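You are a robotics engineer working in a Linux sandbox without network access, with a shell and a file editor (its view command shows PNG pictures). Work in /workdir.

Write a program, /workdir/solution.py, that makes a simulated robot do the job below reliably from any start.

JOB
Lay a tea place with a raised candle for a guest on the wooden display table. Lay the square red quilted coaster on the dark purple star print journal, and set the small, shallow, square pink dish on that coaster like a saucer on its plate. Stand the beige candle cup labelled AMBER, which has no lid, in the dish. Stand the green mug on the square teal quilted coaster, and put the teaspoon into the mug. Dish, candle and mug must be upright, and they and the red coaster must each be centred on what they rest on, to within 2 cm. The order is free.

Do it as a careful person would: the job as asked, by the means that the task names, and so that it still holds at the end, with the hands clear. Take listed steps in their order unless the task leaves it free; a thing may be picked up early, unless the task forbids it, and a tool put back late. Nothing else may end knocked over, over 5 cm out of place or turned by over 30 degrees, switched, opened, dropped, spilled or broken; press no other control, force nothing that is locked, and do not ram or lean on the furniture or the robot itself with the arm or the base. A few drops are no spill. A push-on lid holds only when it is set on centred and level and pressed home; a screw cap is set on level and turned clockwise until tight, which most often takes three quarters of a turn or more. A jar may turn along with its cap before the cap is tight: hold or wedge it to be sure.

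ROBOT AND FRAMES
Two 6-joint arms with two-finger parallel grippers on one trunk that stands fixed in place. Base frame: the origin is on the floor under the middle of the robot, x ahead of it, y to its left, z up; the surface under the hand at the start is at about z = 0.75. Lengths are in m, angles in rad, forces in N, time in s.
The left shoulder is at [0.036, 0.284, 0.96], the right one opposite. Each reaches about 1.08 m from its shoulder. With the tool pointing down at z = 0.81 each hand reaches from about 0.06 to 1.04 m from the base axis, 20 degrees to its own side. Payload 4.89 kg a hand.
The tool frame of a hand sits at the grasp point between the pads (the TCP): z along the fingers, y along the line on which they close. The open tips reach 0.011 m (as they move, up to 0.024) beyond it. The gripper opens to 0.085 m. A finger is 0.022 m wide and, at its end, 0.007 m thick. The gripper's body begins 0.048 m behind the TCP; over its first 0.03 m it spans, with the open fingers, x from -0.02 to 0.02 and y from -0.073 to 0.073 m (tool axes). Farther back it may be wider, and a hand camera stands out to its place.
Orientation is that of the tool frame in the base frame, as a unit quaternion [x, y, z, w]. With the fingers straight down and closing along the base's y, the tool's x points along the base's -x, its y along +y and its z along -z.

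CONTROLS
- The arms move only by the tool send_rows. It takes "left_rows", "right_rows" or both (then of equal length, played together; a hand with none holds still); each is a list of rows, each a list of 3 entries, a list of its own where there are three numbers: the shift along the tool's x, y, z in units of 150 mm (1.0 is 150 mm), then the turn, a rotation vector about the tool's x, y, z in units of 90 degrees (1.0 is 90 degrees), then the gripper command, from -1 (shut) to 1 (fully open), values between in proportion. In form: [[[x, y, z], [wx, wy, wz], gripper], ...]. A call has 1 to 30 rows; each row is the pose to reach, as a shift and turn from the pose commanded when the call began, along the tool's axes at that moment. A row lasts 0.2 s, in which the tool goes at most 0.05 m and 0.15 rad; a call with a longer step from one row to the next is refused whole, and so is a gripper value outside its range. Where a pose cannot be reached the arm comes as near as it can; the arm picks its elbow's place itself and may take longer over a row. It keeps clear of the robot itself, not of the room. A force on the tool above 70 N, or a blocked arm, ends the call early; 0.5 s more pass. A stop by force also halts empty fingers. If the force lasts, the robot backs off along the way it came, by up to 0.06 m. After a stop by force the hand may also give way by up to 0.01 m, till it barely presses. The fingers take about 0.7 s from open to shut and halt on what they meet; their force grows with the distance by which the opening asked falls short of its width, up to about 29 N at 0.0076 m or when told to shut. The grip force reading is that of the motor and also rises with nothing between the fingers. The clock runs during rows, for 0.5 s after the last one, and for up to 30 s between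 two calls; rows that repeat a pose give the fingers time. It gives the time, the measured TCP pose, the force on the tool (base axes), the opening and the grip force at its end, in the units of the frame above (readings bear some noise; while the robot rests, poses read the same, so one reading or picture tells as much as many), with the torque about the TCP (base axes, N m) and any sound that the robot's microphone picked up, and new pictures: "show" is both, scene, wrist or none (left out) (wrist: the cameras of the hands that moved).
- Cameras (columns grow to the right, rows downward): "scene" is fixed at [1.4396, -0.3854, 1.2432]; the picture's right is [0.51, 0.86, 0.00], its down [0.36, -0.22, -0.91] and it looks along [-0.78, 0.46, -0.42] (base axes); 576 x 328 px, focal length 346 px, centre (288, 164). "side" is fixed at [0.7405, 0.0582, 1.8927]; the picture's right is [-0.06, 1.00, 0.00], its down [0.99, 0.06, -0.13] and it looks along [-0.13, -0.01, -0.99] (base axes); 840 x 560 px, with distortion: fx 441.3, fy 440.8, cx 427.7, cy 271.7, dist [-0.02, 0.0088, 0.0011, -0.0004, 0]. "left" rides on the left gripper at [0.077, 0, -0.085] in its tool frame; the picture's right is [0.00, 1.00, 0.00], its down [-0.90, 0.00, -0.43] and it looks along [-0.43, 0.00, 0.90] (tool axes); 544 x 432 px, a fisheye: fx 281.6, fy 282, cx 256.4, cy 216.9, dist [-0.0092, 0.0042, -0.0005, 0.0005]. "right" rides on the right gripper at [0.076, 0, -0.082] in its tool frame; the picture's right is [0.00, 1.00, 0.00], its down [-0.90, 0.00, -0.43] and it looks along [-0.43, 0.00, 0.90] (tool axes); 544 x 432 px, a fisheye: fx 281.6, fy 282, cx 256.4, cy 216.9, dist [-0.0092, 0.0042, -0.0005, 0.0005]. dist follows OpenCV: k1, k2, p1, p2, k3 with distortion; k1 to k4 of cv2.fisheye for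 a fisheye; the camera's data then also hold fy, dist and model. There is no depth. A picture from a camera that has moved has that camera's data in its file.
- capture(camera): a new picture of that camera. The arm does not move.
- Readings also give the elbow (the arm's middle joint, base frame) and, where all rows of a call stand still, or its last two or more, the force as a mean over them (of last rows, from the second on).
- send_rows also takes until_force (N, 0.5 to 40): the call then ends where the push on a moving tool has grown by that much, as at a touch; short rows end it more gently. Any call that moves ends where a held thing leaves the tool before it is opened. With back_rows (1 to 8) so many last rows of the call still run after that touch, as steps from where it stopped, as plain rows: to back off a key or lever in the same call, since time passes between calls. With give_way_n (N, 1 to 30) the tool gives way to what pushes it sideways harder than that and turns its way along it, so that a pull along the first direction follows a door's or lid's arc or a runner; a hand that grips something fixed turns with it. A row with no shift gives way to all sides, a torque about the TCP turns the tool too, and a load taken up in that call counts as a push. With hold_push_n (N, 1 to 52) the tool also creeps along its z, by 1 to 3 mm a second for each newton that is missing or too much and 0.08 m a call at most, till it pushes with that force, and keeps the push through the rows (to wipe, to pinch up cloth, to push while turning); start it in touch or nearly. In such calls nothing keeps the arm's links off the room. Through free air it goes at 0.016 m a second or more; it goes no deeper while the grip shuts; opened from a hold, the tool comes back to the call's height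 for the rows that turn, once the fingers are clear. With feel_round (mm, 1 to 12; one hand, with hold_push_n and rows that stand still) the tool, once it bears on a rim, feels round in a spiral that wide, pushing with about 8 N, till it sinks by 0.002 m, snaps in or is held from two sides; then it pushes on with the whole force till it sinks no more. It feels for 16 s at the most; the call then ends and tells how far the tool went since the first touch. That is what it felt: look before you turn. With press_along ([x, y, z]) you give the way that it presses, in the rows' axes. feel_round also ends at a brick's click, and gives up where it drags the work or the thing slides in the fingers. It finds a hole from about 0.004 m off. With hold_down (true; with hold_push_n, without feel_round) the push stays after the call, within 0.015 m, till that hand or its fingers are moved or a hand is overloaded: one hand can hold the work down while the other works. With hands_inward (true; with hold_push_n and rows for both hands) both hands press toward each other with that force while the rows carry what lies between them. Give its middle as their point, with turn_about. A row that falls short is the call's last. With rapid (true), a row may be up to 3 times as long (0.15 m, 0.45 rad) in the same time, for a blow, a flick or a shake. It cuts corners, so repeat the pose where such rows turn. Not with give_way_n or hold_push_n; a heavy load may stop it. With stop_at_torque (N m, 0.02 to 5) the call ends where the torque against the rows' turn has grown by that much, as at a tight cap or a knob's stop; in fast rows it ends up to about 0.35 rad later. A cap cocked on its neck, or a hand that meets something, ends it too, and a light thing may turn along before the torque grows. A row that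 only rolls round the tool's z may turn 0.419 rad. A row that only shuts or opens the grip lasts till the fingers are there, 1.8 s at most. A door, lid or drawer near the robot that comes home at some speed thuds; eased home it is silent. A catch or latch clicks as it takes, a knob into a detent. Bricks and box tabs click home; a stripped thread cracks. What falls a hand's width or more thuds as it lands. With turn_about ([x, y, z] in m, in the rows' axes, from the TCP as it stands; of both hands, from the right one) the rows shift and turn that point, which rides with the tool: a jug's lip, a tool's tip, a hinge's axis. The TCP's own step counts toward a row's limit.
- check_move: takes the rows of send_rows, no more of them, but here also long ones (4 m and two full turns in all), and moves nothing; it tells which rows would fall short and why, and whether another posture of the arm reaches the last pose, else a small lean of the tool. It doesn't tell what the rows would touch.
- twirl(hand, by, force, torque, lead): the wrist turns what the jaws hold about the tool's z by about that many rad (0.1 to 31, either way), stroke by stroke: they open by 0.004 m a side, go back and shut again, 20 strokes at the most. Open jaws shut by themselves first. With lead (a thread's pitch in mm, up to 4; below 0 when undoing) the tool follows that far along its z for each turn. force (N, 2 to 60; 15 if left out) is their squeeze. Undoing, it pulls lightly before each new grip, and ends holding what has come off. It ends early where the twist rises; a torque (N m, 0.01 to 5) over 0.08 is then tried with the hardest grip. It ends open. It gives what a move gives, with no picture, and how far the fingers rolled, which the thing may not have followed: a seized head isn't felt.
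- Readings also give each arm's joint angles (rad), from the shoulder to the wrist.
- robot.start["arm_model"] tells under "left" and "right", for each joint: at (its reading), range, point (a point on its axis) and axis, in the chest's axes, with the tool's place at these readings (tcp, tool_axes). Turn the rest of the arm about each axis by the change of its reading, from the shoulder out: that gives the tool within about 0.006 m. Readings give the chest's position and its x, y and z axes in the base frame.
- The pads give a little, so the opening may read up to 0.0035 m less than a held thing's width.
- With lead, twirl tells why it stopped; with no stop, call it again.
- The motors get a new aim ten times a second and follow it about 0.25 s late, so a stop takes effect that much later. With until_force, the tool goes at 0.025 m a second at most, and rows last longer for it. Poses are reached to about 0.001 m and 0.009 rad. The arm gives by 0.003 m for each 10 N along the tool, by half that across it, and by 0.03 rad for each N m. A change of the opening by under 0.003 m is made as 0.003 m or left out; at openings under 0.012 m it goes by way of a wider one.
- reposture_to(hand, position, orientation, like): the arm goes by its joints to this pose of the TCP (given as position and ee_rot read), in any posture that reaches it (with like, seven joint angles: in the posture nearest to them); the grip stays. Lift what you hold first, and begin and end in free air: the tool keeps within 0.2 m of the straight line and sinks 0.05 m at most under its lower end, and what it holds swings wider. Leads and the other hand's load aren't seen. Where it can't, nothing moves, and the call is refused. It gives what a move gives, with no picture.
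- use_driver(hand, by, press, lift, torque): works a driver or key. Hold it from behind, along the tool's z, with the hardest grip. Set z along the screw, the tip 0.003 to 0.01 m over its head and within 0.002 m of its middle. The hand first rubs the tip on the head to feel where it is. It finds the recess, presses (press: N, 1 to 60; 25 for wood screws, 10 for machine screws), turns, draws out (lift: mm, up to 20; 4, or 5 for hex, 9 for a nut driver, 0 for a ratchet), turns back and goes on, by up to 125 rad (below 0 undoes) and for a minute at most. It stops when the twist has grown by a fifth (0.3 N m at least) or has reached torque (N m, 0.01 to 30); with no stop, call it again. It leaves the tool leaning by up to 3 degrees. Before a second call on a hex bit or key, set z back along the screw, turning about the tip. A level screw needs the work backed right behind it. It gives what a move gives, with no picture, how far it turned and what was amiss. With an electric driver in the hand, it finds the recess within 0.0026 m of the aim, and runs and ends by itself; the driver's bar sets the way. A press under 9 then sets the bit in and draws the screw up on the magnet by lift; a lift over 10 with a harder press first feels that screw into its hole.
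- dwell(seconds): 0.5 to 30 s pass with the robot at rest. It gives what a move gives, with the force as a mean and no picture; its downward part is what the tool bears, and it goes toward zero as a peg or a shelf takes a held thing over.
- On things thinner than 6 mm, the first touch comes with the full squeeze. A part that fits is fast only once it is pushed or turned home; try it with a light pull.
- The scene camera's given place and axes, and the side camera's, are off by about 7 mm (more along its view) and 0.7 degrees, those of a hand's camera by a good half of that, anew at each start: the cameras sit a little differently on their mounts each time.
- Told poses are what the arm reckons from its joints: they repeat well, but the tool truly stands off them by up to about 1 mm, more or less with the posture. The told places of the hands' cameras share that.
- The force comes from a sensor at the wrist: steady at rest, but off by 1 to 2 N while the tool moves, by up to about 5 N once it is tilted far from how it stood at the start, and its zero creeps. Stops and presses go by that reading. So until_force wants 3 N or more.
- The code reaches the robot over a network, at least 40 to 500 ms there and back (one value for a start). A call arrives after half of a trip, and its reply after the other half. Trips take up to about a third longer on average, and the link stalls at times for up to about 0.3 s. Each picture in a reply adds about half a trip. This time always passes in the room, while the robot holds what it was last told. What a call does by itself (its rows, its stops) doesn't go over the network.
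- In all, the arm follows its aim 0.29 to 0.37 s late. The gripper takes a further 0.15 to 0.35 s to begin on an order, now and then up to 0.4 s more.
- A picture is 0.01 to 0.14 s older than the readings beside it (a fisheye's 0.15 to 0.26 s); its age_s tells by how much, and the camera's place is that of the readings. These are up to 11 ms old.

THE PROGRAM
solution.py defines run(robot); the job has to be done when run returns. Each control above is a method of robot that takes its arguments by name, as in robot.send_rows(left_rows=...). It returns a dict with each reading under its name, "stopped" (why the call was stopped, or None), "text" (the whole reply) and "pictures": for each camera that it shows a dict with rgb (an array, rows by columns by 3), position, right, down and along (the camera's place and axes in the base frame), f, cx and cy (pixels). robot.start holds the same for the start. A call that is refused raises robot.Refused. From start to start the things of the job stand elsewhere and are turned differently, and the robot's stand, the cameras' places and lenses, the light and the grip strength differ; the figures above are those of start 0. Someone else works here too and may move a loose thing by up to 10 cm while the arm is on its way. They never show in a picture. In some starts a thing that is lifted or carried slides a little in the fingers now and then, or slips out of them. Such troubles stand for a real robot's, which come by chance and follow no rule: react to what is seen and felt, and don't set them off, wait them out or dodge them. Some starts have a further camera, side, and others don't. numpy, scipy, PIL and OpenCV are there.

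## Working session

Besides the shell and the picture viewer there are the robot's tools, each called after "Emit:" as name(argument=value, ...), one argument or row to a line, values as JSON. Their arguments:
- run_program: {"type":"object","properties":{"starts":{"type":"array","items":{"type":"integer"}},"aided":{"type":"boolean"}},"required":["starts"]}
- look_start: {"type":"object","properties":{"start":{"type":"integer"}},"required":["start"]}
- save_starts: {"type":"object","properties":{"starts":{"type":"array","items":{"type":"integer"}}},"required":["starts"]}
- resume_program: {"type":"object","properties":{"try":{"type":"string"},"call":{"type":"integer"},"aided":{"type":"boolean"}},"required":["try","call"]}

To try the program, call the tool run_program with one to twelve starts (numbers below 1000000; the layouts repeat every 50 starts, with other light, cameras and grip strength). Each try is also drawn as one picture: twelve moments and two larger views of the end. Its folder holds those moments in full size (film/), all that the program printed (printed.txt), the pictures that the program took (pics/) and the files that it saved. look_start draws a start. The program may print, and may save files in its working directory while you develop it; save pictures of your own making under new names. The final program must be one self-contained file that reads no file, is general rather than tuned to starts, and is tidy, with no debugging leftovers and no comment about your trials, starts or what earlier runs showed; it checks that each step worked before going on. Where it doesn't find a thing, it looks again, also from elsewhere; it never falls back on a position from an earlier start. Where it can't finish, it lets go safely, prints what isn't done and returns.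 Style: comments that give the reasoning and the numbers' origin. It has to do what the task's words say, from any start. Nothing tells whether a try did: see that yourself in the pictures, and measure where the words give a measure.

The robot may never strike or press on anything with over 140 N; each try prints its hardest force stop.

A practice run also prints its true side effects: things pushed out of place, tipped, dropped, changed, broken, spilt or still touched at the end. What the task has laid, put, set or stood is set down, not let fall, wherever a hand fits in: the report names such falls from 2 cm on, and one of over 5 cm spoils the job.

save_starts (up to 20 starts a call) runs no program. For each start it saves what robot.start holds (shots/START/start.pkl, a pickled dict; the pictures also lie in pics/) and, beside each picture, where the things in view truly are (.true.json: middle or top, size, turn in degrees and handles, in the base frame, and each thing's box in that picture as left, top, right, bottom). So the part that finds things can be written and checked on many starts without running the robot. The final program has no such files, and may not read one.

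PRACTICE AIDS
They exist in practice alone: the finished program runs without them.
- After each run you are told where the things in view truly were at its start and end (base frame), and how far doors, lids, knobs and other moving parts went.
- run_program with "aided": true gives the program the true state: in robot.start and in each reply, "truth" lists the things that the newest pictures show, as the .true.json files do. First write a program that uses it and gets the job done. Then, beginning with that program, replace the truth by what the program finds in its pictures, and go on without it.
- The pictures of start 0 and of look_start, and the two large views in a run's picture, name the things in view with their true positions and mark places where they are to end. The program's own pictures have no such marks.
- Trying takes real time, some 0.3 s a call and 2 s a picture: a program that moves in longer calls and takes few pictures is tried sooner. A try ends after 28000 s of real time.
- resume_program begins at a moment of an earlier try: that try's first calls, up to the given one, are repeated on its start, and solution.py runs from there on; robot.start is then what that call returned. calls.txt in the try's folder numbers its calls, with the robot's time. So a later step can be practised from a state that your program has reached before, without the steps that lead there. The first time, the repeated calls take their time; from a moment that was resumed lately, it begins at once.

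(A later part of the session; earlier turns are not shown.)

```bash
cd /workdir; cat src/c_things.py src/cc_find.py
```

```text
# ---------------------------------------------------------------- the things of the job

class Shape(namedtuple("Shape", "label half height corner top side rim", defaults=[0.0])):
    """An upright prism with rounded corners; its frame is at the middle of its foot.

    top and side are its colours, rim the breadth of a rim that is brighter than the inside.
    """

    @property
    def round(self):
        return self.corner == self.half[0]

    @property
    def vessel(self):
        return self.height > 0.02

    def plan_distance(self, local):
        """How far points in its frame lie outside its outline, seen from above."""
        flat = np.abs(local[..., :2]) - (np.array(self.half) - self.corner)
        return np.linalg.norm(np.maximum(flat, 0), axis=-1) + np.minimum(flat.max(-1), 0) - self.corner

    def distance(self, frame, points):
        local = (points - frame[:3, 3]) @ frame[:3, :3]
        flat, high = self.plan_distance(local), np.abs(local[..., 2] - self.height / 2) - self.height / 2
        return np.hypot(np.maximum(flat, 0), np.maximum(high, 0)) + np.minimum(np.maximum(flat, high), 0)

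    def outline(self, count, height=0.0):
        """Points spread round the outline at this height, and the outward directions there."""
        if self.round:
            normals = heading(np.arange(count) * 2 * np.pi / count)
            return normals * self.corner + height * UP, normals
        side, share = grid(range(4), np.linspace(-1, 1, count // 4))
        normals = np.round(heading(side * np.pi / 2))
        half = np.array([*self.half, 0.0])
        points = normals * half + np.cross(UP, normals) * (half - self.corner) * share[:, None]
        return points + height * UP, normals

    def skin(self):
        """Points that stand for the thing when it is carried: its two outlines and its foot."""
        foot = self.outline(24)[0]
        return np.concatenate([foot, foot[::3] / 2, foot[::2] + self.height * UP])

    def edges(self, eye):
        """Its edges as seen from an eye in its frame: (kind, points, ways along them, ways out)."""
        top, out = self.outline(64, self.height)
        along = np.cross(UP, out)
        wall = self.height * (unit(eye - top) * out).sum(-1)  # how broad the wall under each point appears
        # Cloth edges and the feet of vessels are rounded, and show 1 to 2 mm inside the outline.
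        foot = top - self.height * UP - (0.001 + 0.014 * self.height) * out
        top = top - (0.0 if self.vessel else 0.0012) * out
        kinds = [("top", top, wall <= 0), ("side", foot, wall > 0)]
        if self.vessel:  # where rim and foot appear close together, only the rim is looked for
            kinds = [("top", top, wall <= 0.002), ("rim", top, wall > 0.002), ("side", foot, wall > 0.007)]
        found = [(kind, points[some], along[some], out[some]) for kind, points, some in kinds]
        if self.rim:
            found.append(("rim", top - self.rim * out, along, -out))
        if self.round and np.hypot(*eye[:2]) > 1.1 * self.corner:
            side, share = grid((-1, 1), np.linspace(0.1, 0.9, 10))
            out = heading(math.atan2(eye[1], eye[0]) + side * math.acos(self.corner / np.hypot(*eye[:2])))
            found.append(("side", out * (self.corner - 0.0005) + share[:, None] * self.height * UP, 0 * out + UP, out))
        return found


class Spoon(Shape):
    """Its x runs along a handle that narrows from 9 to 5 mm, and over an oval bowl."""

    def half_width(self, x):
        bowl = 0.0145 * np.sqrt(np.maximum(1 - ((x - 0.047) / 0.023) ** 2, 0))
        return np.maximum(bowl, np.interp(x, (-0.07, 0.025, 0.05), (0.0047, 0.0025, 0.0)))

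    def plan_distance(self, local):
        return np.maximum(np.abs(local[..., 1]) - self.half_width(local[..., 0]), np.abs(local[..., 0]) - self.half[0])

    def edges(self, eye):
        side, x = grid((-1, 1), np.concatenate([np.linspace(-0.064, 0.018, 16), np.linspace(0.028, 0.068, 10)]))
        slope = (self.half_width(x + 0.001) - self.half_width(x - 0.001)) / 0.002
        points = np.append(np.stack([x, side * self.half_width(x), 0 * x], -1), [(-0.07, y, 0) for y in (-0.002, 0, 0.002)], 0)
        normals = np.append(unit(np.stack([-slope, side, 0 * x], -1)), [(-1, 0, 0)] * 3, 0)
        return [("top", points + 0.007 * UP, np.cross(UP, normals), normals)]


# Sizes in m, measured on the things themselves.
SHAPES = {
    "journal": Shape("journal", (0.065, 0.09), 0.016, 0.004, "purple", "book"),
    "teal": Shape("teal coaster", (0.07, 0.07), 0.005, 0.008, "teal", "teal"),
    "red": Shape("red coaster", (0.07, 0.07), 0.005, 0.008, "red", "red"),
    "dish": Shape("pink dish", (0.04, 0.04), 0.022, 0.005, "pink", "pink", 0.003),
    "mug": Shape("mug", (0.039, 0.039), 0.095, 0.039, "glaze", "green"),
    "candle": Shape("candle", (0.034, 0.034), 0.088, 0.034, "beige", "beige", 0.003),
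    "spoon": Spoon("teaspoon", (0.07, 0.012), 0.012, 0.006, "steel", "steel"),
}
HANDLE = Shape("mug's handle", (0.02, 0.007), 0.088, 0.004, "green", "green")
HANDLE_AT = pose((0.057, 0, 0))  # the handle in the mug's frame
SUPPORT = {"red": "journal", "mug": "teal", "dish": "red", "candle": "dish", "spoon": "mug"}
# How high over a support's foot a thing rests: the dish and the mug are hollow.
SEAT = {"journal": 0.016, "teal": 0.005, "red": 0.005, "dish": 0.004, "mug": 0.005}


def solids(things, skip=()):
    """The shapes and frames of these things; the mug's handle goes where the mug goes."""
    found = [(SHAPES[name], frame) for name, frame in things.items() if name not in skip]
    if "mug" in things and "handle" not in skip:
        found.append((HANDLE, things["mug"] @ HANDLE_AT))
    return found


def apart(a, b):
    return np.linalg.norm(a[..., :2, 3] - b[..., :2, 3], axis=-1)


def moved_by(name, a, b):
    return np.linalg.norm(apply(a - b, SHAPES[name].skin()), axis=-1).max()


def settled(name, frame, things):
    """The frame in which a thing at this place rests on the table and on what lies under it."""
    shape = SHAPES[name]
    frame = pose((*frame[:2, 3], TABLE_Z), yaw_turn(yaw_of(frame)))
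    x, y = grid(*[np.linspace(-half, half, 21) for half in shape.half])
    foot = np.stack([x, y, 0 * x], -1)
    foot = apply(frame, foot[shape.plan_distance(foot) < 0.001])
    ground = np.zeros(len(foot))
    for other in itertools.takewhile(lambda other: other not in (name, "mug"), SHAPES):  # the low things
        if other in things:
            local = apply(inverse(things[other]), foot)
            inside = other == "dish" and apart(frame, things[other]) < 0.006
            level = (SEAT[other] if inside else SHAPES[other].height) - local[:, 2]
            # A few mm of overlap are taken for an error of sight.
            ground = np.maximum(ground, level * (SHAPES[other].plan_distance(local) < -0.004))
    if ground.any():  # the plane over that ground that is lowest under the thing's middle
        terms = np.column_stack([foot[:, :2] - frame[:2, 3], np.ones(len(foot))])
        slope_x, slope_y, height = optimize.linprog((0, 0, 1), -terms, -ground, bounds=[(-0.5, 0.5)] * 3).x
        frame = pose(frame[:3, 3] + height * UP, turn((slope_y, -slope_x, 0)) @ frame[:3, :3])
    return frame


# ---------------------------------------------------------------- finding them in pictures

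# match: the share of the visible edge that the pictures bear out; blur: how unsure the place is, in m.
Fit = namedtuple("Fit", "frame match blur")
GOOD_MATCH = 0.5


def in_sight(view, points, others):
    """Which points lie in the valid part of the picture, with none of these solids before them."""
    free = view.at(points, view.valid)[1]
    line = points[:, None] + unit(view.frame[:3, 3] - points)[:, None] * np.geomspace(0.006, 0.14, 10)[:, None]
    for shape, frame in others:
        if np.linalg.norm(frame[:3, 3] - points[0]) < 0.35:
            free &= shape.distance(frame, line).min(-1) > 0.001
    return free


def edge_offsets(view, shape, frame, others, reach):
    """Look across each visible bit of a thing's edges for where the picture has that edge.

    Returns the edges' points and outward directions, the offsets found, their strengths from 0
    to 1, the size of a pixel there, and how far each kind of edge is trusted; or None.
    """
    eye = view.frame[:3, 3]
    edges = shape.edges((eye - frame[:3, 3]) @ frame[:3, :3])
    kind = np.array([edge[0] for edge in edges for _ in edge[1]])
    points, along, out = [np.concatenate([edge[k] for edge in edges]) @ frame[:3, :3].T for k in (1, 2, 3)]
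    points = points + frame[:3, 3]
    across = unit(np.cross(along, points - eye))
    across *= np.sign((across * out).sum(-1))[:, None]
    pixel = np.linalg.norm(points - eye, axis=-1) / view.focal[0]
    free = in_sight(view, points, others)
    if free.sum() < 3:
        return None
    points, across, kind, pixel = points[free], across[free], kind[free, None], pixel[free]
    step, places = np.maximum(pixel, reach / 6), np.arange(-14, 15)
    spots = view.project(points[:, None] + across[:, None] * (step[:, None] * places)[..., None])
    colours, valid = view.sample(spots)
    top, side = [view.sample(spots, view.like(colour))[0] for colour in (shape.top, shape.side)]

    def fall(values, inner=1.0, outer=1.0):
        return ndimage.correlate1d(values, np.r_[np.full(3, inner), 0, np.full(3, -outer)] / 3, axis=1)

    # At the silhouette the thing's colour ends. A rim is lit, so it also shows as a step into
    # shade: against the vessel's own wall, or against a floor of much the same colour.
    ends = fall(np.where(kind == "side", side, top)) * (kind != "rim")
    if shape.vessel:
        shade = np.minimum(2.5 * fall(np.log(colours.mean(-1) + 8)), fall(top, outer=0))
        ends = np.maximum(ends, shade * (kind != "side"))
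    ends = np.clip(ends, 0, 1) * ndimage.minimum_filter1d(valid, 3, axis=1)
    # That is blurred by a pixel or two; the steepest change of colour there is the edge.
    steep = np.linalg.norm(np.gradient(colours, axis=1), axis=-1) * np.sqrt(ends)
    near = np.exp(-0.5 * (places / np.maximum(reach / step, 1.5)[:, None]) ** 2)
    best = 1 + np.argmax((steep * near)[:, 1:-1], 1)
    before, peak, after = np.take_along_axis(steep, best[:, None] + (-1, 0, 1), 1).T
    between_pixels = np.clip((after - before) / np.maximum(4 * peak - 2 * before - 2 * after, 1e-6), -0.5, 0.5)
    strength = np.minimum(2 * np.take_along_axis(ends, best[:, None], 1)[:, 0], 1)
    trust = np.where(kind[:, 0] == "side", 0.3, 1.0)  # shadows and the table's glow blur the lower edges
    return points, across, (places[best] + between_pixels) * step, strength, pixel, trust


def fit(name, frame, views, things, within=0.012, in_hand=False):
    """Shift and turn a thing from about this frame until its edges lie on those in the pictures."""
    shape, others = SHAPES[name], solids(things, (name,))
    # What may change, and by about how much: x, y, z and the turns about them. A thing in the
    # fingers is tied to where it was gripped; one at rest only to the ground.
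    leeway = np.array([0.0007, 0.0007, 0.003, 0.01, 0.01, 0.01] if in_hand else [0.02, 0.02, 1e-6, 1e-6, 1e-6, 0.3])
    gone = np.zeros(6)
    for reach in np.maximum(within * 0.6 ** np.arange(4 + round(within / 0.004)), 0.001):
        found = [edge_offsets(view, shape, frame, others, reach) for view in views]
        if not any(found):
            return Fit(frame, 0.0, 1.0)
        points, across, offset, strength, pixel, trust = [np.concatenate(part) for part in zip(*filter(None, found))]
        effect = np.column_stack([across, np.cross(points - frame[:3, 3], across)])
        weight, change = trust / (2 * pixel) ** 2, np.zeros(6)
        for _ in range(3):  # edges that disagree with the rest count less and less
            agreed = weight * strength / (1 + ((offset - effect @ change) / (reach / 2 + pixel)) ** 2) ** 2
            change = np.linalg.solve(effect.T * agreed @ effect + np.diag(leeway ** -2),
                                     effect.T * agreed @ offset - gone / leeway ** 2)
        gone += change
        frame = pose(frame[:3, 3] + change[:3], turn(change[3:]) @ frame[:3, :3])
        if not in_hand:
            frame = settled(name, frame, things)
    match = np.average(strength * (np.abs(offset) < 0.002 + 0.3 * pixel), weights=trust / pixel)
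    spread = np.linalg.inv(effect.T * weight @ effect + np.diag(leeway ** -2))
    return Fit(frame, match, math.sqrt(np.linalg.eigvalsh(spread[:2, :2])[-1]))


def candidates(name, views, low, high):
    """The few frames in an area in which a thing's outline best encloses its colour."""
    shape, patch = SHAPES[name], Patch(low, high, 0.002 if name == "spoon" else 0.004)
    heights = np.array([0.15, 0.5] if shape.round else [0.6]) * shape.height
    total, count = np.zeros(patch.shape, np.float32), np.full(patch.shape, 0.3, np.float32)
    for view in views:
        # Laid flat at any height within the thing, every picture has its colour at its place.
        laid = [view.from_above(patch, TABLE_Z + height, view.like(shape.side if shape.round else shape.top)) for height in heights]
        weight = laid[0][1] / ((patch.points(TABLE_Z) - view.frame[:3, 3]) ** 2).sum(-1)
        total += weight * np.mean([like for like, _ in laid], 0)
        count += weight
    colour = total / count
    span = math.ceil((math.hypot(*shape.half) + 0.012) / patch.cell)
    spots = Patch([-span * patch.cell] * 2, [span * patch.cell] * 2, patch.cell).points(0.0)
    period = 1 if shape.round else 360 if name == "spoon" else 90 if shape.half[0] == shape.half[1] else 180
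    yaws, scores = np.radians(np.arange(0, period, 5.0)), []
    for yaw in yaws:
        outside = shape.plan_distance(spots @ yaw_turn(yaw))
        body, ring = outside < 0, (outside > 0.003) & (outside < 0.012)
        scores.append(cv2.filter2D(colour, -1, np.float32(body / body.sum() - ring / ring.sum()), borderType=cv2.BORDER_CONSTANT))
    score, turned = np.max(scores, 0), np.argmax(scores, 0)
    peaks = np.argwhere((score == ndimage.maximum_filter(score, round(0.04 / patch.cell))) & (score > 0.08))
    peaks = sorted(peaks, key=lambda peak: -score[tuple(peak)])[:5]
    return [pose((*patch.place(peak), TABLE_Z), yaw_turn(yaws[turned[tuple(peak)]])) for peak in peaks]


def facing_handle(frame, views):
    """The mug's frame turned so that its x points to the handle, the only green beside the mug."""
    bow = np.radians(np.linspace(-60, 60, 7))
    bow = np.stack([0.042 + 0.03 * np.cos(bow), 0 * bow, 0.05 + 0.032 * np.sin(bow)], -1)
    frames = frame @ pose(axes=yaw_turn(np.radians(np.arange(0, 360, 3.0))))
    points, score = apply(frames, bow).reshape(-1, 3), 0.0
    for view in views:
        sight = points[:, None] + unit(points - view.frame[:3, 3])[:, None] * np.linspace(-0.1, 0.1, 21)[:, None]
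        green, valid = view.at(points, view.like("green"))
        clear = valid & (SHAPES["mug"].distance(frame, sight).min(-1) > 0.002)
        score += clear * (green - 0.3) / ((points - view.frame[:3, 3]) ** 2).sum(-1)
    return frames[np.argmax(ndimage.gaussian_filter1d(score.reshape(len(frames), -1).sum(-1), 2, mode="wrap"))]


def search(name, views, things, low=AREA_LOW, high=AREA_HIGH):
    """The best fit of a thing anywhere in an area, or None."""
    fits = [fit(name, settled(name, frame, things), views, things) for frame in candidates(name, views, low, high)]
    return max(fits, key=lambda found: found.match, default=None)
```

```bash
cd /workdir; cat src/d_world.py src/e_rig.py src/f_plan.py
```

```text
# ---------------------------------------------------------------- what is in the way

def clutter_points(pairs):
    """Surface points above the table (x, y, z, area seen), without those that other views refute."""
    clouds, ranges = [], []
    for a, b in pairs:
        points = stereo_points(a, b)
        distance = np.linalg.norm(points - a.frame[:3, 3], axis=-1)
        column, row = np.clip(np.round(a.project(points)), 0, np.array(a.valid.shape[::-1]) - 1).astype(int).T
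        image = np.full(a.valid.shape, np.inf, np.float32)
        np.minimum.at(image, (row, column), distance)
        image = cv2.erode(image, np.ones((3, 3)))
        ranges.append(np.where(np.isfinite(image), image, 0).astype(np.float32))
        # Stereo's error grows with the square of the distance: about 1 cm at 0.6 m.
        keep = ((points[:, 2] > TABLE_Z + 0.008 + 0.05 * distance ** 2) & (distance < 0.8)
                & (points[:, :2] > AREA_LOW).all(-1) & (points[:, :2] < AREA_HIGH).all(-1))
        clouds.append(np.column_stack([points, 2 * (np.minimum(distance, 0.5) / a.focal[0]) ** 2])[keep][::2])
    cloud = np.concatenate(clouds)
    points, backed, refuted = cloud[:, :3], np.zeros(len(cloud)), np.zeros(len(cloud))
    for (a, b), image in zip(pairs, ranges):
        distance = np.linalg.norm(points - a.frame[:3, 3], axis=-1)
        seen, valid = a.at(points, image, cv2.INTER_NEAREST)
        slack = 0.008 + 0.07 * distance ** 2
        backed += valid & (np.abs(seen - distance) < slack)
        refuted += 0.6 * (valid & (seen > distance + 2 * slack))
        for view in (a, b):  # bare wood behind a point shows that nothing is there
            wood, valid = view.at(points, cv2.erode(view.like("wood"), np.ones((3, 3))))
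            refuted += 0.6 * (valid & (wood > 0.6))
    return cloud[backed > refuted]


class World:
    """The job's things as shapes, all else as a map of distances, and the robot itself."""

    CELL, HEIGHT = 0.005, 0.42

    def __init__(self, arms):
        self.arms, self.things, self.clutter = arms, {}, None
        self.patch = Patch(AREA_LOW, AREA_HIGH, self.CELL)

    def shapes(self, skip=()):
        """The shapes and frames of the job's things; the mug's handle goes where the mug goes."""
        found = [(SHAPES[name], frame) for name, frame in self.things.items() if name not in skip]
        if "mug" in self.things and "handle" not in skip:
            found.append((HANDLE, self.things["mug"] @ HANDLE_AT))
        return found

    def map_clutter(self, cloud):
        """Turn surface points into a map of distances. Whatever lies under a surface is solid."""
        for shape, frame in self.shapes():
            cloud = cloud[shape.distance(frame, cloud[:, :3]) > 0.016]
        levels = np.arange(0, self.HEIGHT, self.CELL)
        index = np.round((cloud[:, :3] - (*self.patch.low, TABLE_Z)) / self.CELL).astype(int)
        area = np.zeros(self.patch.shape + levels.shape, np.float32)
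        np.add.at(area, tuple(np.minimum(index, np.array(area.shape) - 1).T), cloud[:, 3] / self.CELL ** 2)
        # A true surface fills its cells about once over; stray points are thin or lie beside it.
        near = ndimage.gaussian_filter(area, 0.6)
        solid = (ndimage.uniform_filter(area, 3) > 0.1) & (near > 0.4 * ndimage.maximum_filter(near, 5))
        heights = (solid * levels).max(-1)
        heights = np.maximum(heights, ndimage.grey_closing(heights, 3))
        heights[heights > 0.25] = self.HEIGHT  # thin handles and levers may stand on what is tall
        self.heights = heights
        solid = (levels <= heights[..., None]) & (heights[..., None] > 0)
        self.clutter = np.float32(ndimage.distance_transform_edt(~solid) * self.CELL) if solid.any() else None

    def room(self, points, skip=()):
        """Each point's distance to the clutter and to the job's things, up to 0.15 m."""
        room = np.full(points.shape[:-1], 0.15)
        if self.clutter is not None:
            index = (points.reshape(-1, 3) - (*self.patch.low, TABLE_Z)).T / self.CELL
            mapped = ndimage.map_coordinates(self.clutter, index, order=1, mode="nearest").reshape(room.shape)
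            room = np.minimum(room, mapped)
        for shape, frame in self.shapes(skip):
            near = ((points - frame[:3, 3]) ** 2).sum(-1) < 0.22 ** 2
            room[near] = np.minimum(room[near], shape.distance(frame, points[near]))
        return room

    def robot_balls(self, hand, tools, opening):
        """The hand's and then the links' balls (..., n, 4) at these poses, and the reach to spare."""
        joints, spare = self.arms[hand].solve(tools)
        links, link_radii = self.arms[hand].link_balls(joints)
        own = hand_balls(opening)
        middles = np.concatenate([apply(tools, own[:, :3]), links], -2)
        radii = np.broadcast_to(np.concatenate([own[:, 3], link_radii]), middles.shape[:-1])
        return np.concatenate([middles, radii[..., None]], -1), spare

    def clearance(self, hand, tools, opening, other, touching=(), skip=()):
        """The least gap, in m, between an arm and anything else, for a stack of tool poses.

        other holds the other arm's balls. The fingers may come close to the table and to the
        things named in touching; things in skip are left out. A pose out of reach gives -1.
        """
        flat = tools.reshape(-1, 4, 4)
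        result = np.full(len(flat), -1.0)
        reached = np.flatnonzero(self.arms[hand].solve(flat)[1] > 0)
        other = np.broadcast_to(other, tools.shape[:-2] + other.shape[-2:]).reshape((-1,) + other.shape[-2:])
        for some in np.array_split(reached, 1 + len(reached) // 1000):
            if len(some):
                result[some] = self._gaps(hand, flat[some], opening, other[some], touching, skip)
        return result.reshape(tools.shape[:-2])

    def _gaps(self, hand, tools, opening, other, touching, skip):
        balls, spare = self.robot_balls(hand, tools, opening)
        middles, radii = balls[..., :3], balls[0, :, 3]
        finger = radii < 0.01
        room = np.minimum(self.room(middles, (*skip, *touching)), middles[..., 2] - TABLE_Z + 0.03 * finger)
        for name in touching:  # the hand is placed by this thing, so a gap to it is worth three of others
            gap = SHAPES[name].distance(self.things[name], middles[:, ~finger]) - radii[~finger]
            room[:, ~finger] = np.minimum(room[:, ~finger], radii[~finger] + 3 * gap)
        # The robot's own crossbar ends at x = 0.17 m, z = 0.81 m; its mast stands at the origin.
        room = np.minimum(room, np.maximum(middles[..., 0] - 0.17, middles[..., 2] - 0.81))
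        room = np.minimum(room, np.hypot(middles[..., 0], middles[..., 1]) - 0.05)
        gaps = np.minimum((room - radii).min(-1), spare + 0.01)
        # The robot keeps about a centimetre from itself of its own accord, so that is left free.
        in_hand = np.arange(len(radii)) < len(hand_balls(opening))
        long_links = balls[:, ~in_hand][:, :Arm.LONG_LINK_BALLS]
        return np.minimum.reduce([gaps, ball_gap(balls[:, ~finger], other[:, other[0, :, 3] > 0.01]) - 0.01,
                                  ball_gap(balls[:, in_hand & ~finger], long_links) - 0.01])


def ball_gap(a, b):
    """The least gap between two sets of balls, for each entry of a stack."""
    square = (a[..., :3] ** 2).sum(-1)[..., None] + (b[..., :3] ** 2).sum(-1)[..., None, :] \
        - 2 * a[..., :3] @ np.swapaxes(b[..., :3], -1, -2)
    return (np.sqrt(np.maximum(square, 0)) - a[..., 3, None] - b[..., None, :, 3]).min((-1, -2))


# ---------------------------------------------------------------- moving the arms

PARK = {hand: pose((0.36, side * 0.45, 1.12), tool_axes(0.0)) for hand, side in zip(HANDS, (1, -1))}
CAMERA_AT = (0.077, 0.0, -0.085)  # in the tool's frame
STEREO_STEP = 0.06


class Trouble(Exception):
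    """A step did not go as planned; the job looks again and tries anew."""


def steps_along(path, shift, swing):
    """How many rows of this shift and swing it takes to get to each pose of a path."""
    moved = np.linalg.norm(np.diff(path[..., :3, 3], axis=-2), axis=-1)
    turned = np.linalg.norm(turn_vector(path[..., 1:, :3, :3] @ np.swapaxes(path[..., :-1, :3, :3], -1, -2)), axis=-1)
    steps = np.cumsum(np.maximum(moved / shift, turned / swing), -1)
    return np.concatenate([np.zeros_like(steps[..., :1]), steps], -1)


def rows_along(paths, speed, settle):
    """The poses, one a row, that lead the hands along their paths in step and then stand still."""
    shift, swing = 0.2 * speed, min(0.125, 0.03 + 0.5 * speed)  # a row lasts 0.2 s
    steps = np.cumsum(np.max([np.diff(steps_along(p, shift, swing), prepend=0) for p in paths.values()], 0))
    # Rows grow and shrink at the ends of a quick move, so that nothing is jerked.
    ramp = [0.35, 0.7] if speed > 0.04 and steps[-1] > 2.5 else []
    sizes = np.array(ramp + [1.0] * max(1, math.ceil(steps[-1] - 2 * sum(ramp))) + ramp[::-1])
    places = np.interp(np.cumsum(sizes) / sizes.sum() * steps[-1], steps, np.arange(len(steps)))
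    places = np.append(places[:-1], [len(steps) - 1.0] * (1 + settle))
    legs = np.minimum(places.astype(int), len(steps) - 2)
    return {hand: np.array([between(path[leg], path[leg + 1], [place - leg])[0] for leg, place in zip(legs, places)])
            for hand, path in paths.items()}


def margins(path, ends, end_gaps, full):
    """The gap wanted along a path: the full margin, and less next to an end that is tighter."""
    away = np.linalg.norm(path[..., None, :3, 3] - ends[:, :3, 3], axis=-1)
    return np.minimum((np.maximum(end_gaps - 0.3 * np.abs(end_gaps), -0.03) + 0.15 * away).min(-1), full)


class Rig:
    """The robot, commanded by poses in the base frame."""

    def __init__(self, robot):
        self.robot, self.reading = robot, robot.start
        self.world = World({hand: Arm(hand, robot.start) for hand in HANDS})
        self.mounts = {hand: np.eye(4) for hand in HANDS}
        self.asked = {hand: OPEN for hand in HANDS}
        self.random = np.random.default_rng(0)

    def tool(self, hand):
        return pose(self.reading[hand + "_position"], Rotation.from_quat(self.reading[hand + "_ee_rot"]).as_matrix())

    def opening(self, hand):
        return float(np.clip(self.reading[hand + "_width"], 0, OPEN))

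    def balls(self, hand):
        return self.world.robot_balls(hand, self.tool(hand), self.opening(hand))[0]

    def view(self, hand):
        links = self.balls(hand)[len(hand_balls(OPEN)):][:Arm.LONG_LINK_BALLS]
        return View(hand, self.robot.capture(camera=hand)["pictures"][hand], self.tool(hand), self.opening(hand),
                    np.concatenate([links, self.balls(OTHER[hand])]), self.mounts)

    def clearance(self, hand, tools, opening=None, **exceptions):
        opening = self.opening(hand) if opening is None else opening
        return self.world.clearance(hand, tools, opening, self.balls(OTHER[hand]), **exceptions)

    def _send(self, rows, origins=None, **options):
        """Send each hand's poses as one call. Returns why the call stopped, or None."""
        call = {}
        for hand, poses in rows.items():
            local = inverse(origins[hand] if origins else self.tool(hand)) @ poses
            grip = float(np.clip(2 * self.asked[hand] / OPEN - 1, -1, 1))
            call[hand + "_rows"] = [[shift, swing, grip] for shift, swing in zip(
                (local[:, :3, 3] / 0.15).tolist(), (turn_vector(local[:, :3, :3]) / (np.pi / 2)).tolist())]
        try:
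            self.reading = self.robot.send_rows(**call, **options)
        except self.robot.Refused as refusal:
            raise Trouble(f"a move was refused: {refusal}") from refusal
        return self.reading["stopped"]

    def play(self, paths, speed=0.2, settle=2, **options):
        """Lead the hands through their lists of poses, in step. Returns why it stopped, or None."""
        rows = rows_along({hand: np.concatenate([self.tool(hand)[None], np.reshape(path, (-1, 4, 4))])
                           for hand, path in paths.items()}, speed, settle)
        count = len(next(iter(rows.values())))
        for some in np.array_split(np.arange(count), math.ceil(count / 30)):
            stopped = self._send({hand: poses[some] for hand, poses in rows.items()}, **options)
            if stopped:
                return stopped
        return None

    def move(self, paths, **options):
        """Like play, for moves that nothing should stop."""
        stopped = self.play(paths, **options)
        if stopped:
            raise Trouble(stopped.split(";")[0])
        for hand, path in paths.items():
            if np.linalg.norm(self.tool(hand)[:3, 3] - np.reshape(path, (-1, 4, 4))[-1, :3, 3]) > 0.012:
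                raise Trouble(f"the {hand} hand fell short of its goal")

    def grip(self, openings):
        """Open or shut the jaws where they stand; a row that only grips waits for the fingers."""
        self.asked.update(openings)
        self._send({hand: self.tool(hand)[None] for hand in openings})

    def route(self, hand, goal):
        """A clear way for the empty hand, straight in joint space between a few stops; or None."""
        arm = self.world.arms[hand]
        ends = np.array([self.tool(hand), goal])
        first, last = arm.solve(ends)[0]
        end_gaps = self.clearance(hand, ends)
        best, best_slack = None, -0.004
        for count, stops in ((1, 0), (30, 1), (60, 2), (150, 2)):
            shares = np.sort(self.random.uniform(0, 1, (count, stops, 1)), 1)
            detour = self.random.uniform((-0.2, -0.12, 0.0), (0.04, 0.12, 0.22), (count, stops, 3))
            joints = np.broadcast_to([first, last], (count, 2, 6))
            if stops:
                middle = arm.solve(shifted(arm.skeleton(first + shares * (last - first))[1], detour))[0]
                joints = np.concatenate([joints[:, :1], middle, joints[:, 1:]], 1)
            share = np.linspace(0, 1, 1 + 48 // (stops + 1))[1:, None]
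            joints = (joints[:, :-1, None] + share * np.diff(joints, axis=1)[:, :, None]).reshape(count, -1, 6)
            paths = arm.skeleton(joints)[1]
            slack = np.minimum((self.clearance(hand, paths) - margins(paths, ends, end_gaps, 0.03)).min(-1), 0)
            choice = np.argmax(slack * 1000 - steps_along(paths, 0.04, 0.125)[:, -1] / 30)
            if slack[choice] > best_slack:
                best, best_slack = np.concatenate([paths[choice, :-1], goal[None]]), slack[choice]
            if best_slack == 0:
                break
        return best

    def travel(self, hand, goal):
        path = self.route(hand, goal)
        if path is None:
            raise Trouble(f"the {hand} hand has no clear way")
        self.move({hand: path})

    def park(self, hand):
        if np.abs(self.tool(hand) - PARK[hand]).max() > 0.02:
            self.travel(hand, PARK[hand])

    def viewpoint(self, hand, target, azimuth, distance=0.32):
        """A free pose from which a hand sees the target, from about that side; or None."""
        off, tilt, scale = grid(np.radians([0, -20, 20, -45, 45, -80, 80, -120, 120, 180]),
                                np.radians([0, 15, 30, 45]), (0.85, 1.0, 1.2, 1.45))
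        axes = tool_axes(azimuth + off, tilt)
        # The picture is free of fingers 17 degrees from the tool's z, toward their side.
        sight = axes @ (-math.sin(0.3), 0, math.cos(0.3)) * distance * scale[:, None]
        tools = pose(target - sight - axes @ CAMERA_AT, axes)
        gap = np.minimum(*[self.clearance(hand, tools @ pose((0, side * STEREO_STEP / 2, 0))) for side in (-1, 1)])
        line = target - unit(sight)[:, None] * np.arange(0.1, 0.26, 0.03)[:, None]
        free = self.world.room(line).min(-1)
        score = np.minimum(gap, 0.05) + np.minimum(free, 0.02) - 0.012 * np.abs(off) - 0.006 * tilt - 0.03 * np.abs(scale - 1)
        score[gap < 0.015] = -1
        return tools[np.argmax(score)] if score.max() > -1 else None


# ---------------------------------------------------------------- choosing grips and ways

AMPLE, TOO_TIGHT = 0.025, -0.006  # gaps; the balls and the map are some 6 mm fatter than life
HOVER = 0.07   # hands come and go straight down and up by this much, and look from there
CLAMP = dict(hold_push_n=10, hands_inward=True)  # well above the 2 N by which the force readings waver

# holds: for each hand a stack of tool poses in the thing's frame; opening: the jaws' on the way in
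# and out; width: what lies between them; cost: for each pose, how much clearance it is worth less.
Grips = namedtuple("Grips", "holds opening width cost")
Plan = namedtuple("Plan", "name holds opening width goal gap")


def finger_drop(width, tilt):
    """How far below the TCP the lowest corner of a leaning finger is; a pad is 22 mm wide."""
    return fingertip(width) * np.cos(tilt) + 0.011 * np.sin(tilt)


def grips_for(name):
    """The ways to hold a thing. Leaning hands and shallow grips reach farther, at a cost."""
    quarter = np.arange(4) * np.pi / 2
    if name == "red":
        # The coaster is stiff and wider than the jaws, so it is clamped between both hands: each
        # sets the sides of its two fingers against an edge, with its camera on the outside.
        return [Grips({hand: pose(-0.081 * heading(quarter + half) + (fingertip(opening) + 0.001) * UP,
                                  tool_axes(quarter + half)) for hand, half in zip(HANDS, (0, np.pi))},
                      opening, None, np.full(4, cost)) for opening, cost in ((0.06, 0.0), (0.03, 0.004))]
    # Each way: the TCP ahead of the thing's middle, beside it and over its foot; opening; width; cost.
    if name == "spoon":
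        # Leaning toward the bowl shares the turn into the mug between picking up and setting down.
        azimuth, tilt, flip = grid([0], np.radians([0, 10, 20, 30]), (0, 1))
        ways = [(-0.055, 0, finger_drop(0.008, tilt) + 0.001, 0.03, 0.008, 0.0)]
    elif name == "dish":  # across it, with 2.5 mm of play a side, or by one wall
        azimuth, tilt, flip, back = grid(quarter, np.radians([0, 15, 30, 38, 44, 50, 55]), (0, 1), (0.008, 0.025))
        ways = [(-back * np.sin(tilt) ** 0.5, 0, finger_drop(0.08, tilt) + 0.003, OPEN, 0.08, 0.2 * back)]
        ways += [(-back * np.sin(tilt) ** 0.5, wall, finger_drop(0.004, tilt) + SEAT["dish"] + 0.003, 0.024, 0.004,
                  0.003 + 0.2 * back) for wall in (-0.038, 0.038)]
    else:  # round things across, near the top, where they hang steady and the palm is free
        azimuth, tilt, flip, back = grid(np.radians(np.arange(0, 360, 6)),
                                         np.radians([0, 15, 30, 40, 48, 55, 61, 67, 73]), (0, 1), (0, 0.009))
        ways = [(-back * np.sin(tilt), 0, SHAPES[name].height - 0.02 + 0.006 * np.sin(tilt), OPEN,
                 2 * SHAPES[name].corner, 0.5 * back)]
    found = []
    for ahead, aside, height, opening, width, cost in ways:
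        place = np.reshape(ahead, (-1, 1)) * heading(azimuth) + aside * heading(azimuth + np.pi / 2) + height[:, None] * UP
        holds = pose(place, tool_axes(azimuth, tilt, flip))
        some = np.unique(holds.round(5) + 0.0, axis=0, return_index=True)[1]
        found += [Grips({hand: holds[some]}, opening, width, (cost + 0.008 * tilt)[some]) for hand in HANDS]
    return found


def goals_for(name, things):
    """The frames in which a thing may end, and a cost for each."""
    support = SUPPORT[name]
    yaw = np.radians(np.arange(0, 360, 15.0))
    level = SEAT["dish"] if support == "dish" else SEAT["mug"] if support == "mug" else SHAPES[support].height
    frames = pose(things[support][:3, 3] + level * UP, yaw_turn(yaw_of(things[support]) + yaw))
    if name == "mug":  # its middle is 19 mm from its axis if the handle counts; this suits both
        frames = frames @ pose((-0.008, 0, 0))
    if name == "spoon":  # bowl down on one side of the floor, handle just off the opposite rim
        frames = frames @ pose((0.014, 0, 0.0), turn((0, np.radians(66), 0))) @ pose((-0.07, 0, -0.006))
    squared = name in ("red", "dish")  # these look right with their edges along those beneath
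    return frames, 0.004 * squared * (np.abs(wrap(yaw, np.pi / 2)) > 0.01)


def with_parts(name):
    return (name, "handle") if name == "mug" else (name,)


def hold_clearance(world, frames, holds, opening, **exceptions):
    """The least gap of the arms that hold a thing in these frames; an idle arm is parked."""
    tools = {hand: frames @ hold for hand, hold in holds.items()}
    return np.min([world.clearance(hand, tools[hand], opening, world.robot_balls(
        OTHER[hand], tools.get(OTHER[hand], PARK[OTHER[hand]]), opening)[0], **exceptions) for hand in holds], 0)


def hover_clearance(world, frames, holds, opening, **exceptions):
    """The same for the whole way straight down to those frames."""
    return np.min([hold_clearance(world, shifted(frames, lift * UP), holds, opening, **exceptions)
                   for lift in (0.0, HOVER / 2, HOVER)], 0)


def carry_route(world, name, start, goal, holds, opening, random):
    """Frames for carrying a thing from above its place to above its goal, and the slack in m.

    It stays as low as the things under it allow, so it has little way to fall if it slips.
    """
    skin, skip = SHAPES[name].skin(), with_parts(name)
    if name == "mug":
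        skin = np.concatenate([skin, apply(HANDLE_AT, HANDLE.skin()[::2])])
    share = np.linspace(0, 1, 25)
    straight = between(start, goal, share)
    straight = shifted(straight, (TABLE_Z - apply(straight, skin)[..., 2].min(-1))[:, None] * UP)
    # Margins of 12 mm for the thing and 20 mm for the arms.
    margin = margins(straight, straight[:1], max(world.room(apply(start, skin), (*skip, SUPPORT[name])).min(), 0), 0.012)
    wanted = margins(straight, straight[[0, -1]], hold_clearance(
        world, np.array([start, goal]), holds, opening, skip=skip, touching=(SUPPORT[name],)), 0.02)
    lifts = np.concatenate([np.arange(0.014, 0.07, 0.008), np.arange(0.07, 0.2, 0.015)])
    best = (-np.inf, None, -1.0)
    for bulge in [np.zeros((2, 3))] + list(random.normal(0, 1, (14, 2, 3)) * [[0.06, 0.06, 0], [0.03, 0.03, 0]]):
        frames = shifted(straight, np.sin(np.pi * share[:, None] * [1, 2]) @ bulge)
        free = world.room(apply(frames, skin) + lifts[:, None, None, None] * UP, skip).min(-1) > margin
        if not free[-1].all():
            continue
        need = ndimage.maximum_filter1d(lifts[np.argmax(free, 0)], 3)
        paths = shifted(frames, np.maximum(need, np.array([0.0, 0.035, 0.06, 0.1, 0.15])[:, None])[..., None] * UP)
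        slack = np.minimum((hold_clearance(world, paths, holds, opening, skip=skip) - wanted).min(-1), 0)
        score = 10 * slack - (paths[..., 2, 3] - straight[:, 2, 3]).mean(-1) - 0.1 * np.abs(bulge).sum()
        if score.max() > best[0]:
            best = (score.max(), paths[np.argmax(score)], slack[np.argmax(score)])
    return best[1:]


def rate_goals(world, name, holds, opening, goals):
    """For holds (n, 1) and goals (m): the room there, and a cost for how far the joints must turn."""
    room = hover_clearance(world, goals, holds, opening, touching=(SUPPORT[name],), skip=with_parts(name))
    if name == "mug":  # the handle needs room, too
        handle = apply(goals @ HANDLE_AT, HANDLE.skin()) + 0.025 * UP
        room = np.minimum(room, world.room(handle, ("mug", "handle", "teal")).min(-1))
    turning = sum(np.abs(world.arms[hand].solve(goals @ hold)[0] - world.arms[hand].solve(world.things[name] @ hold)[0]).max(-1)
                  for hand, hold in holds.items())
    return room, 0.002 * turning


def plan_move(world, name, random, goals=None):
    """The grip and the goal with the most room at both ends and a clear way between; or None."""
    start = world.things[name]
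    goals, goal_cost = goals or goals_for(name, world.things)
    options = []
    for grips in grips_for(name):
        pick = hover_clearance(world, start, grips.holds, grips.opening, touching=(name,))
        worth = np.minimum(pick, AMPLE) - grips.cost
        some = [k for k in np.argsort(-worth - random.uniform(0, 0.001, len(worth)))[:24] if pick[k] > TOO_TIGHT]
        if not some:
            continue
        holds = {hand: hold[some, None] for hand, hold in grips.holds.items()}
        place, turning = rate_goals(world, name, holds, grips.opening, goals)
        gap = np.minimum(pick[some, None], place)
        score = np.minimum(gap, AMPLE) + 0.1 * np.minimum(np.maximum(pick[some, None], place), AMPLE) \
            - grips.cost[some, None] - goal_cost - turning
        for k, goal in enumerate(np.argmax(score, 1)):
            if gap[k, goal] > TOO_TIGHT:
                options.append((score[k, goal], Plan(name, {hand: hold[k, 0] for hand, hold in holds.items()},
                                                     grips.opening, grips.width, goals[goal], gap[k, goal])))
    for _, plan in sorted(options, key=lambda option: -option[0])[:6]:
        if carry_route(world, name, start, plan.goal, plan.holds, plan.opening, random)[1] > TOO_TIGHT:
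            return plan
    return None


def best_goal(world, plan):
    """The goal that suits a thing that is in hand already; or None."""
    goals, cost = goals_for(plan.name, world.things)
    room, turning = rate_goals(world, plan.name, plan.holds, plan.opening, goals)
    best = np.argmax(np.minimum(room, AMPLE) - cost - turning)
    return goals[best] if room[best] > TOO_TIGHT else None


def plan_slide(world):
    """A short slide that gives the hands more room beside the red coaster; or None.

    It never goes toward the robot, where the table's edge is.
    """
    start = world.things["red"]
    x, y, yaw = grid((0, 0.02, 0.04), np.arange(-0.075, 0.08, 0.015), np.radians(np.arange(-40, 41, 10)))
    goals = pose(start[:3, 3] + np.stack([x, y, 0 * x], -1), yaw_turn(yaw) @ start[:3, :3])
    rim = world.room(apply(between(start, goals, np.linspace(0, 1, 7)), SHAPES["red"].outline(40, 0.003)[0]), ("red",))
    free = rim.min((-1, -2)) >= min(rim[0, 0].min(), 0.01) - 0.002
    goals, effort = goals[free], (0.05 * np.hypot(x, y) + 0.004 * np.abs(yaw))[free]
    room = np.max([hover_clearance(world, goals[:, None], grips.holds, grips.opening, skip=("red",)) - grips.cost
                   for grips in grips_for("red")], (0, 2))
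    best = np.argmax(np.minimum(room, 0.018) - effort)
    if effort[best] < 1e-6:
        return None
    # Both fingertips press on its top, well apart, so that it turns with them.
    holds = pose((fingertip(0.07) + SHAPES["red"].height) * UP, tool_axes(np.radians(np.arange(0, 360, 30.0))))
    way = between(start, goals[best], np.linspace(0, 1, 5))[:, None]
    gaps = {hand: hover_clearance(world, way, {hand: holds}, 0.07, skip=("red",)).min(0) for hand in HANDS}
    hand = max(HANDS, key=lambda h: gaps[h].max())
    if gaps[hand].max() < 0:
        return None
    return Plan("red", {hand: holds[np.argmax(gaps[hand])]}, 0.07, None, goals[best], room[best])
```

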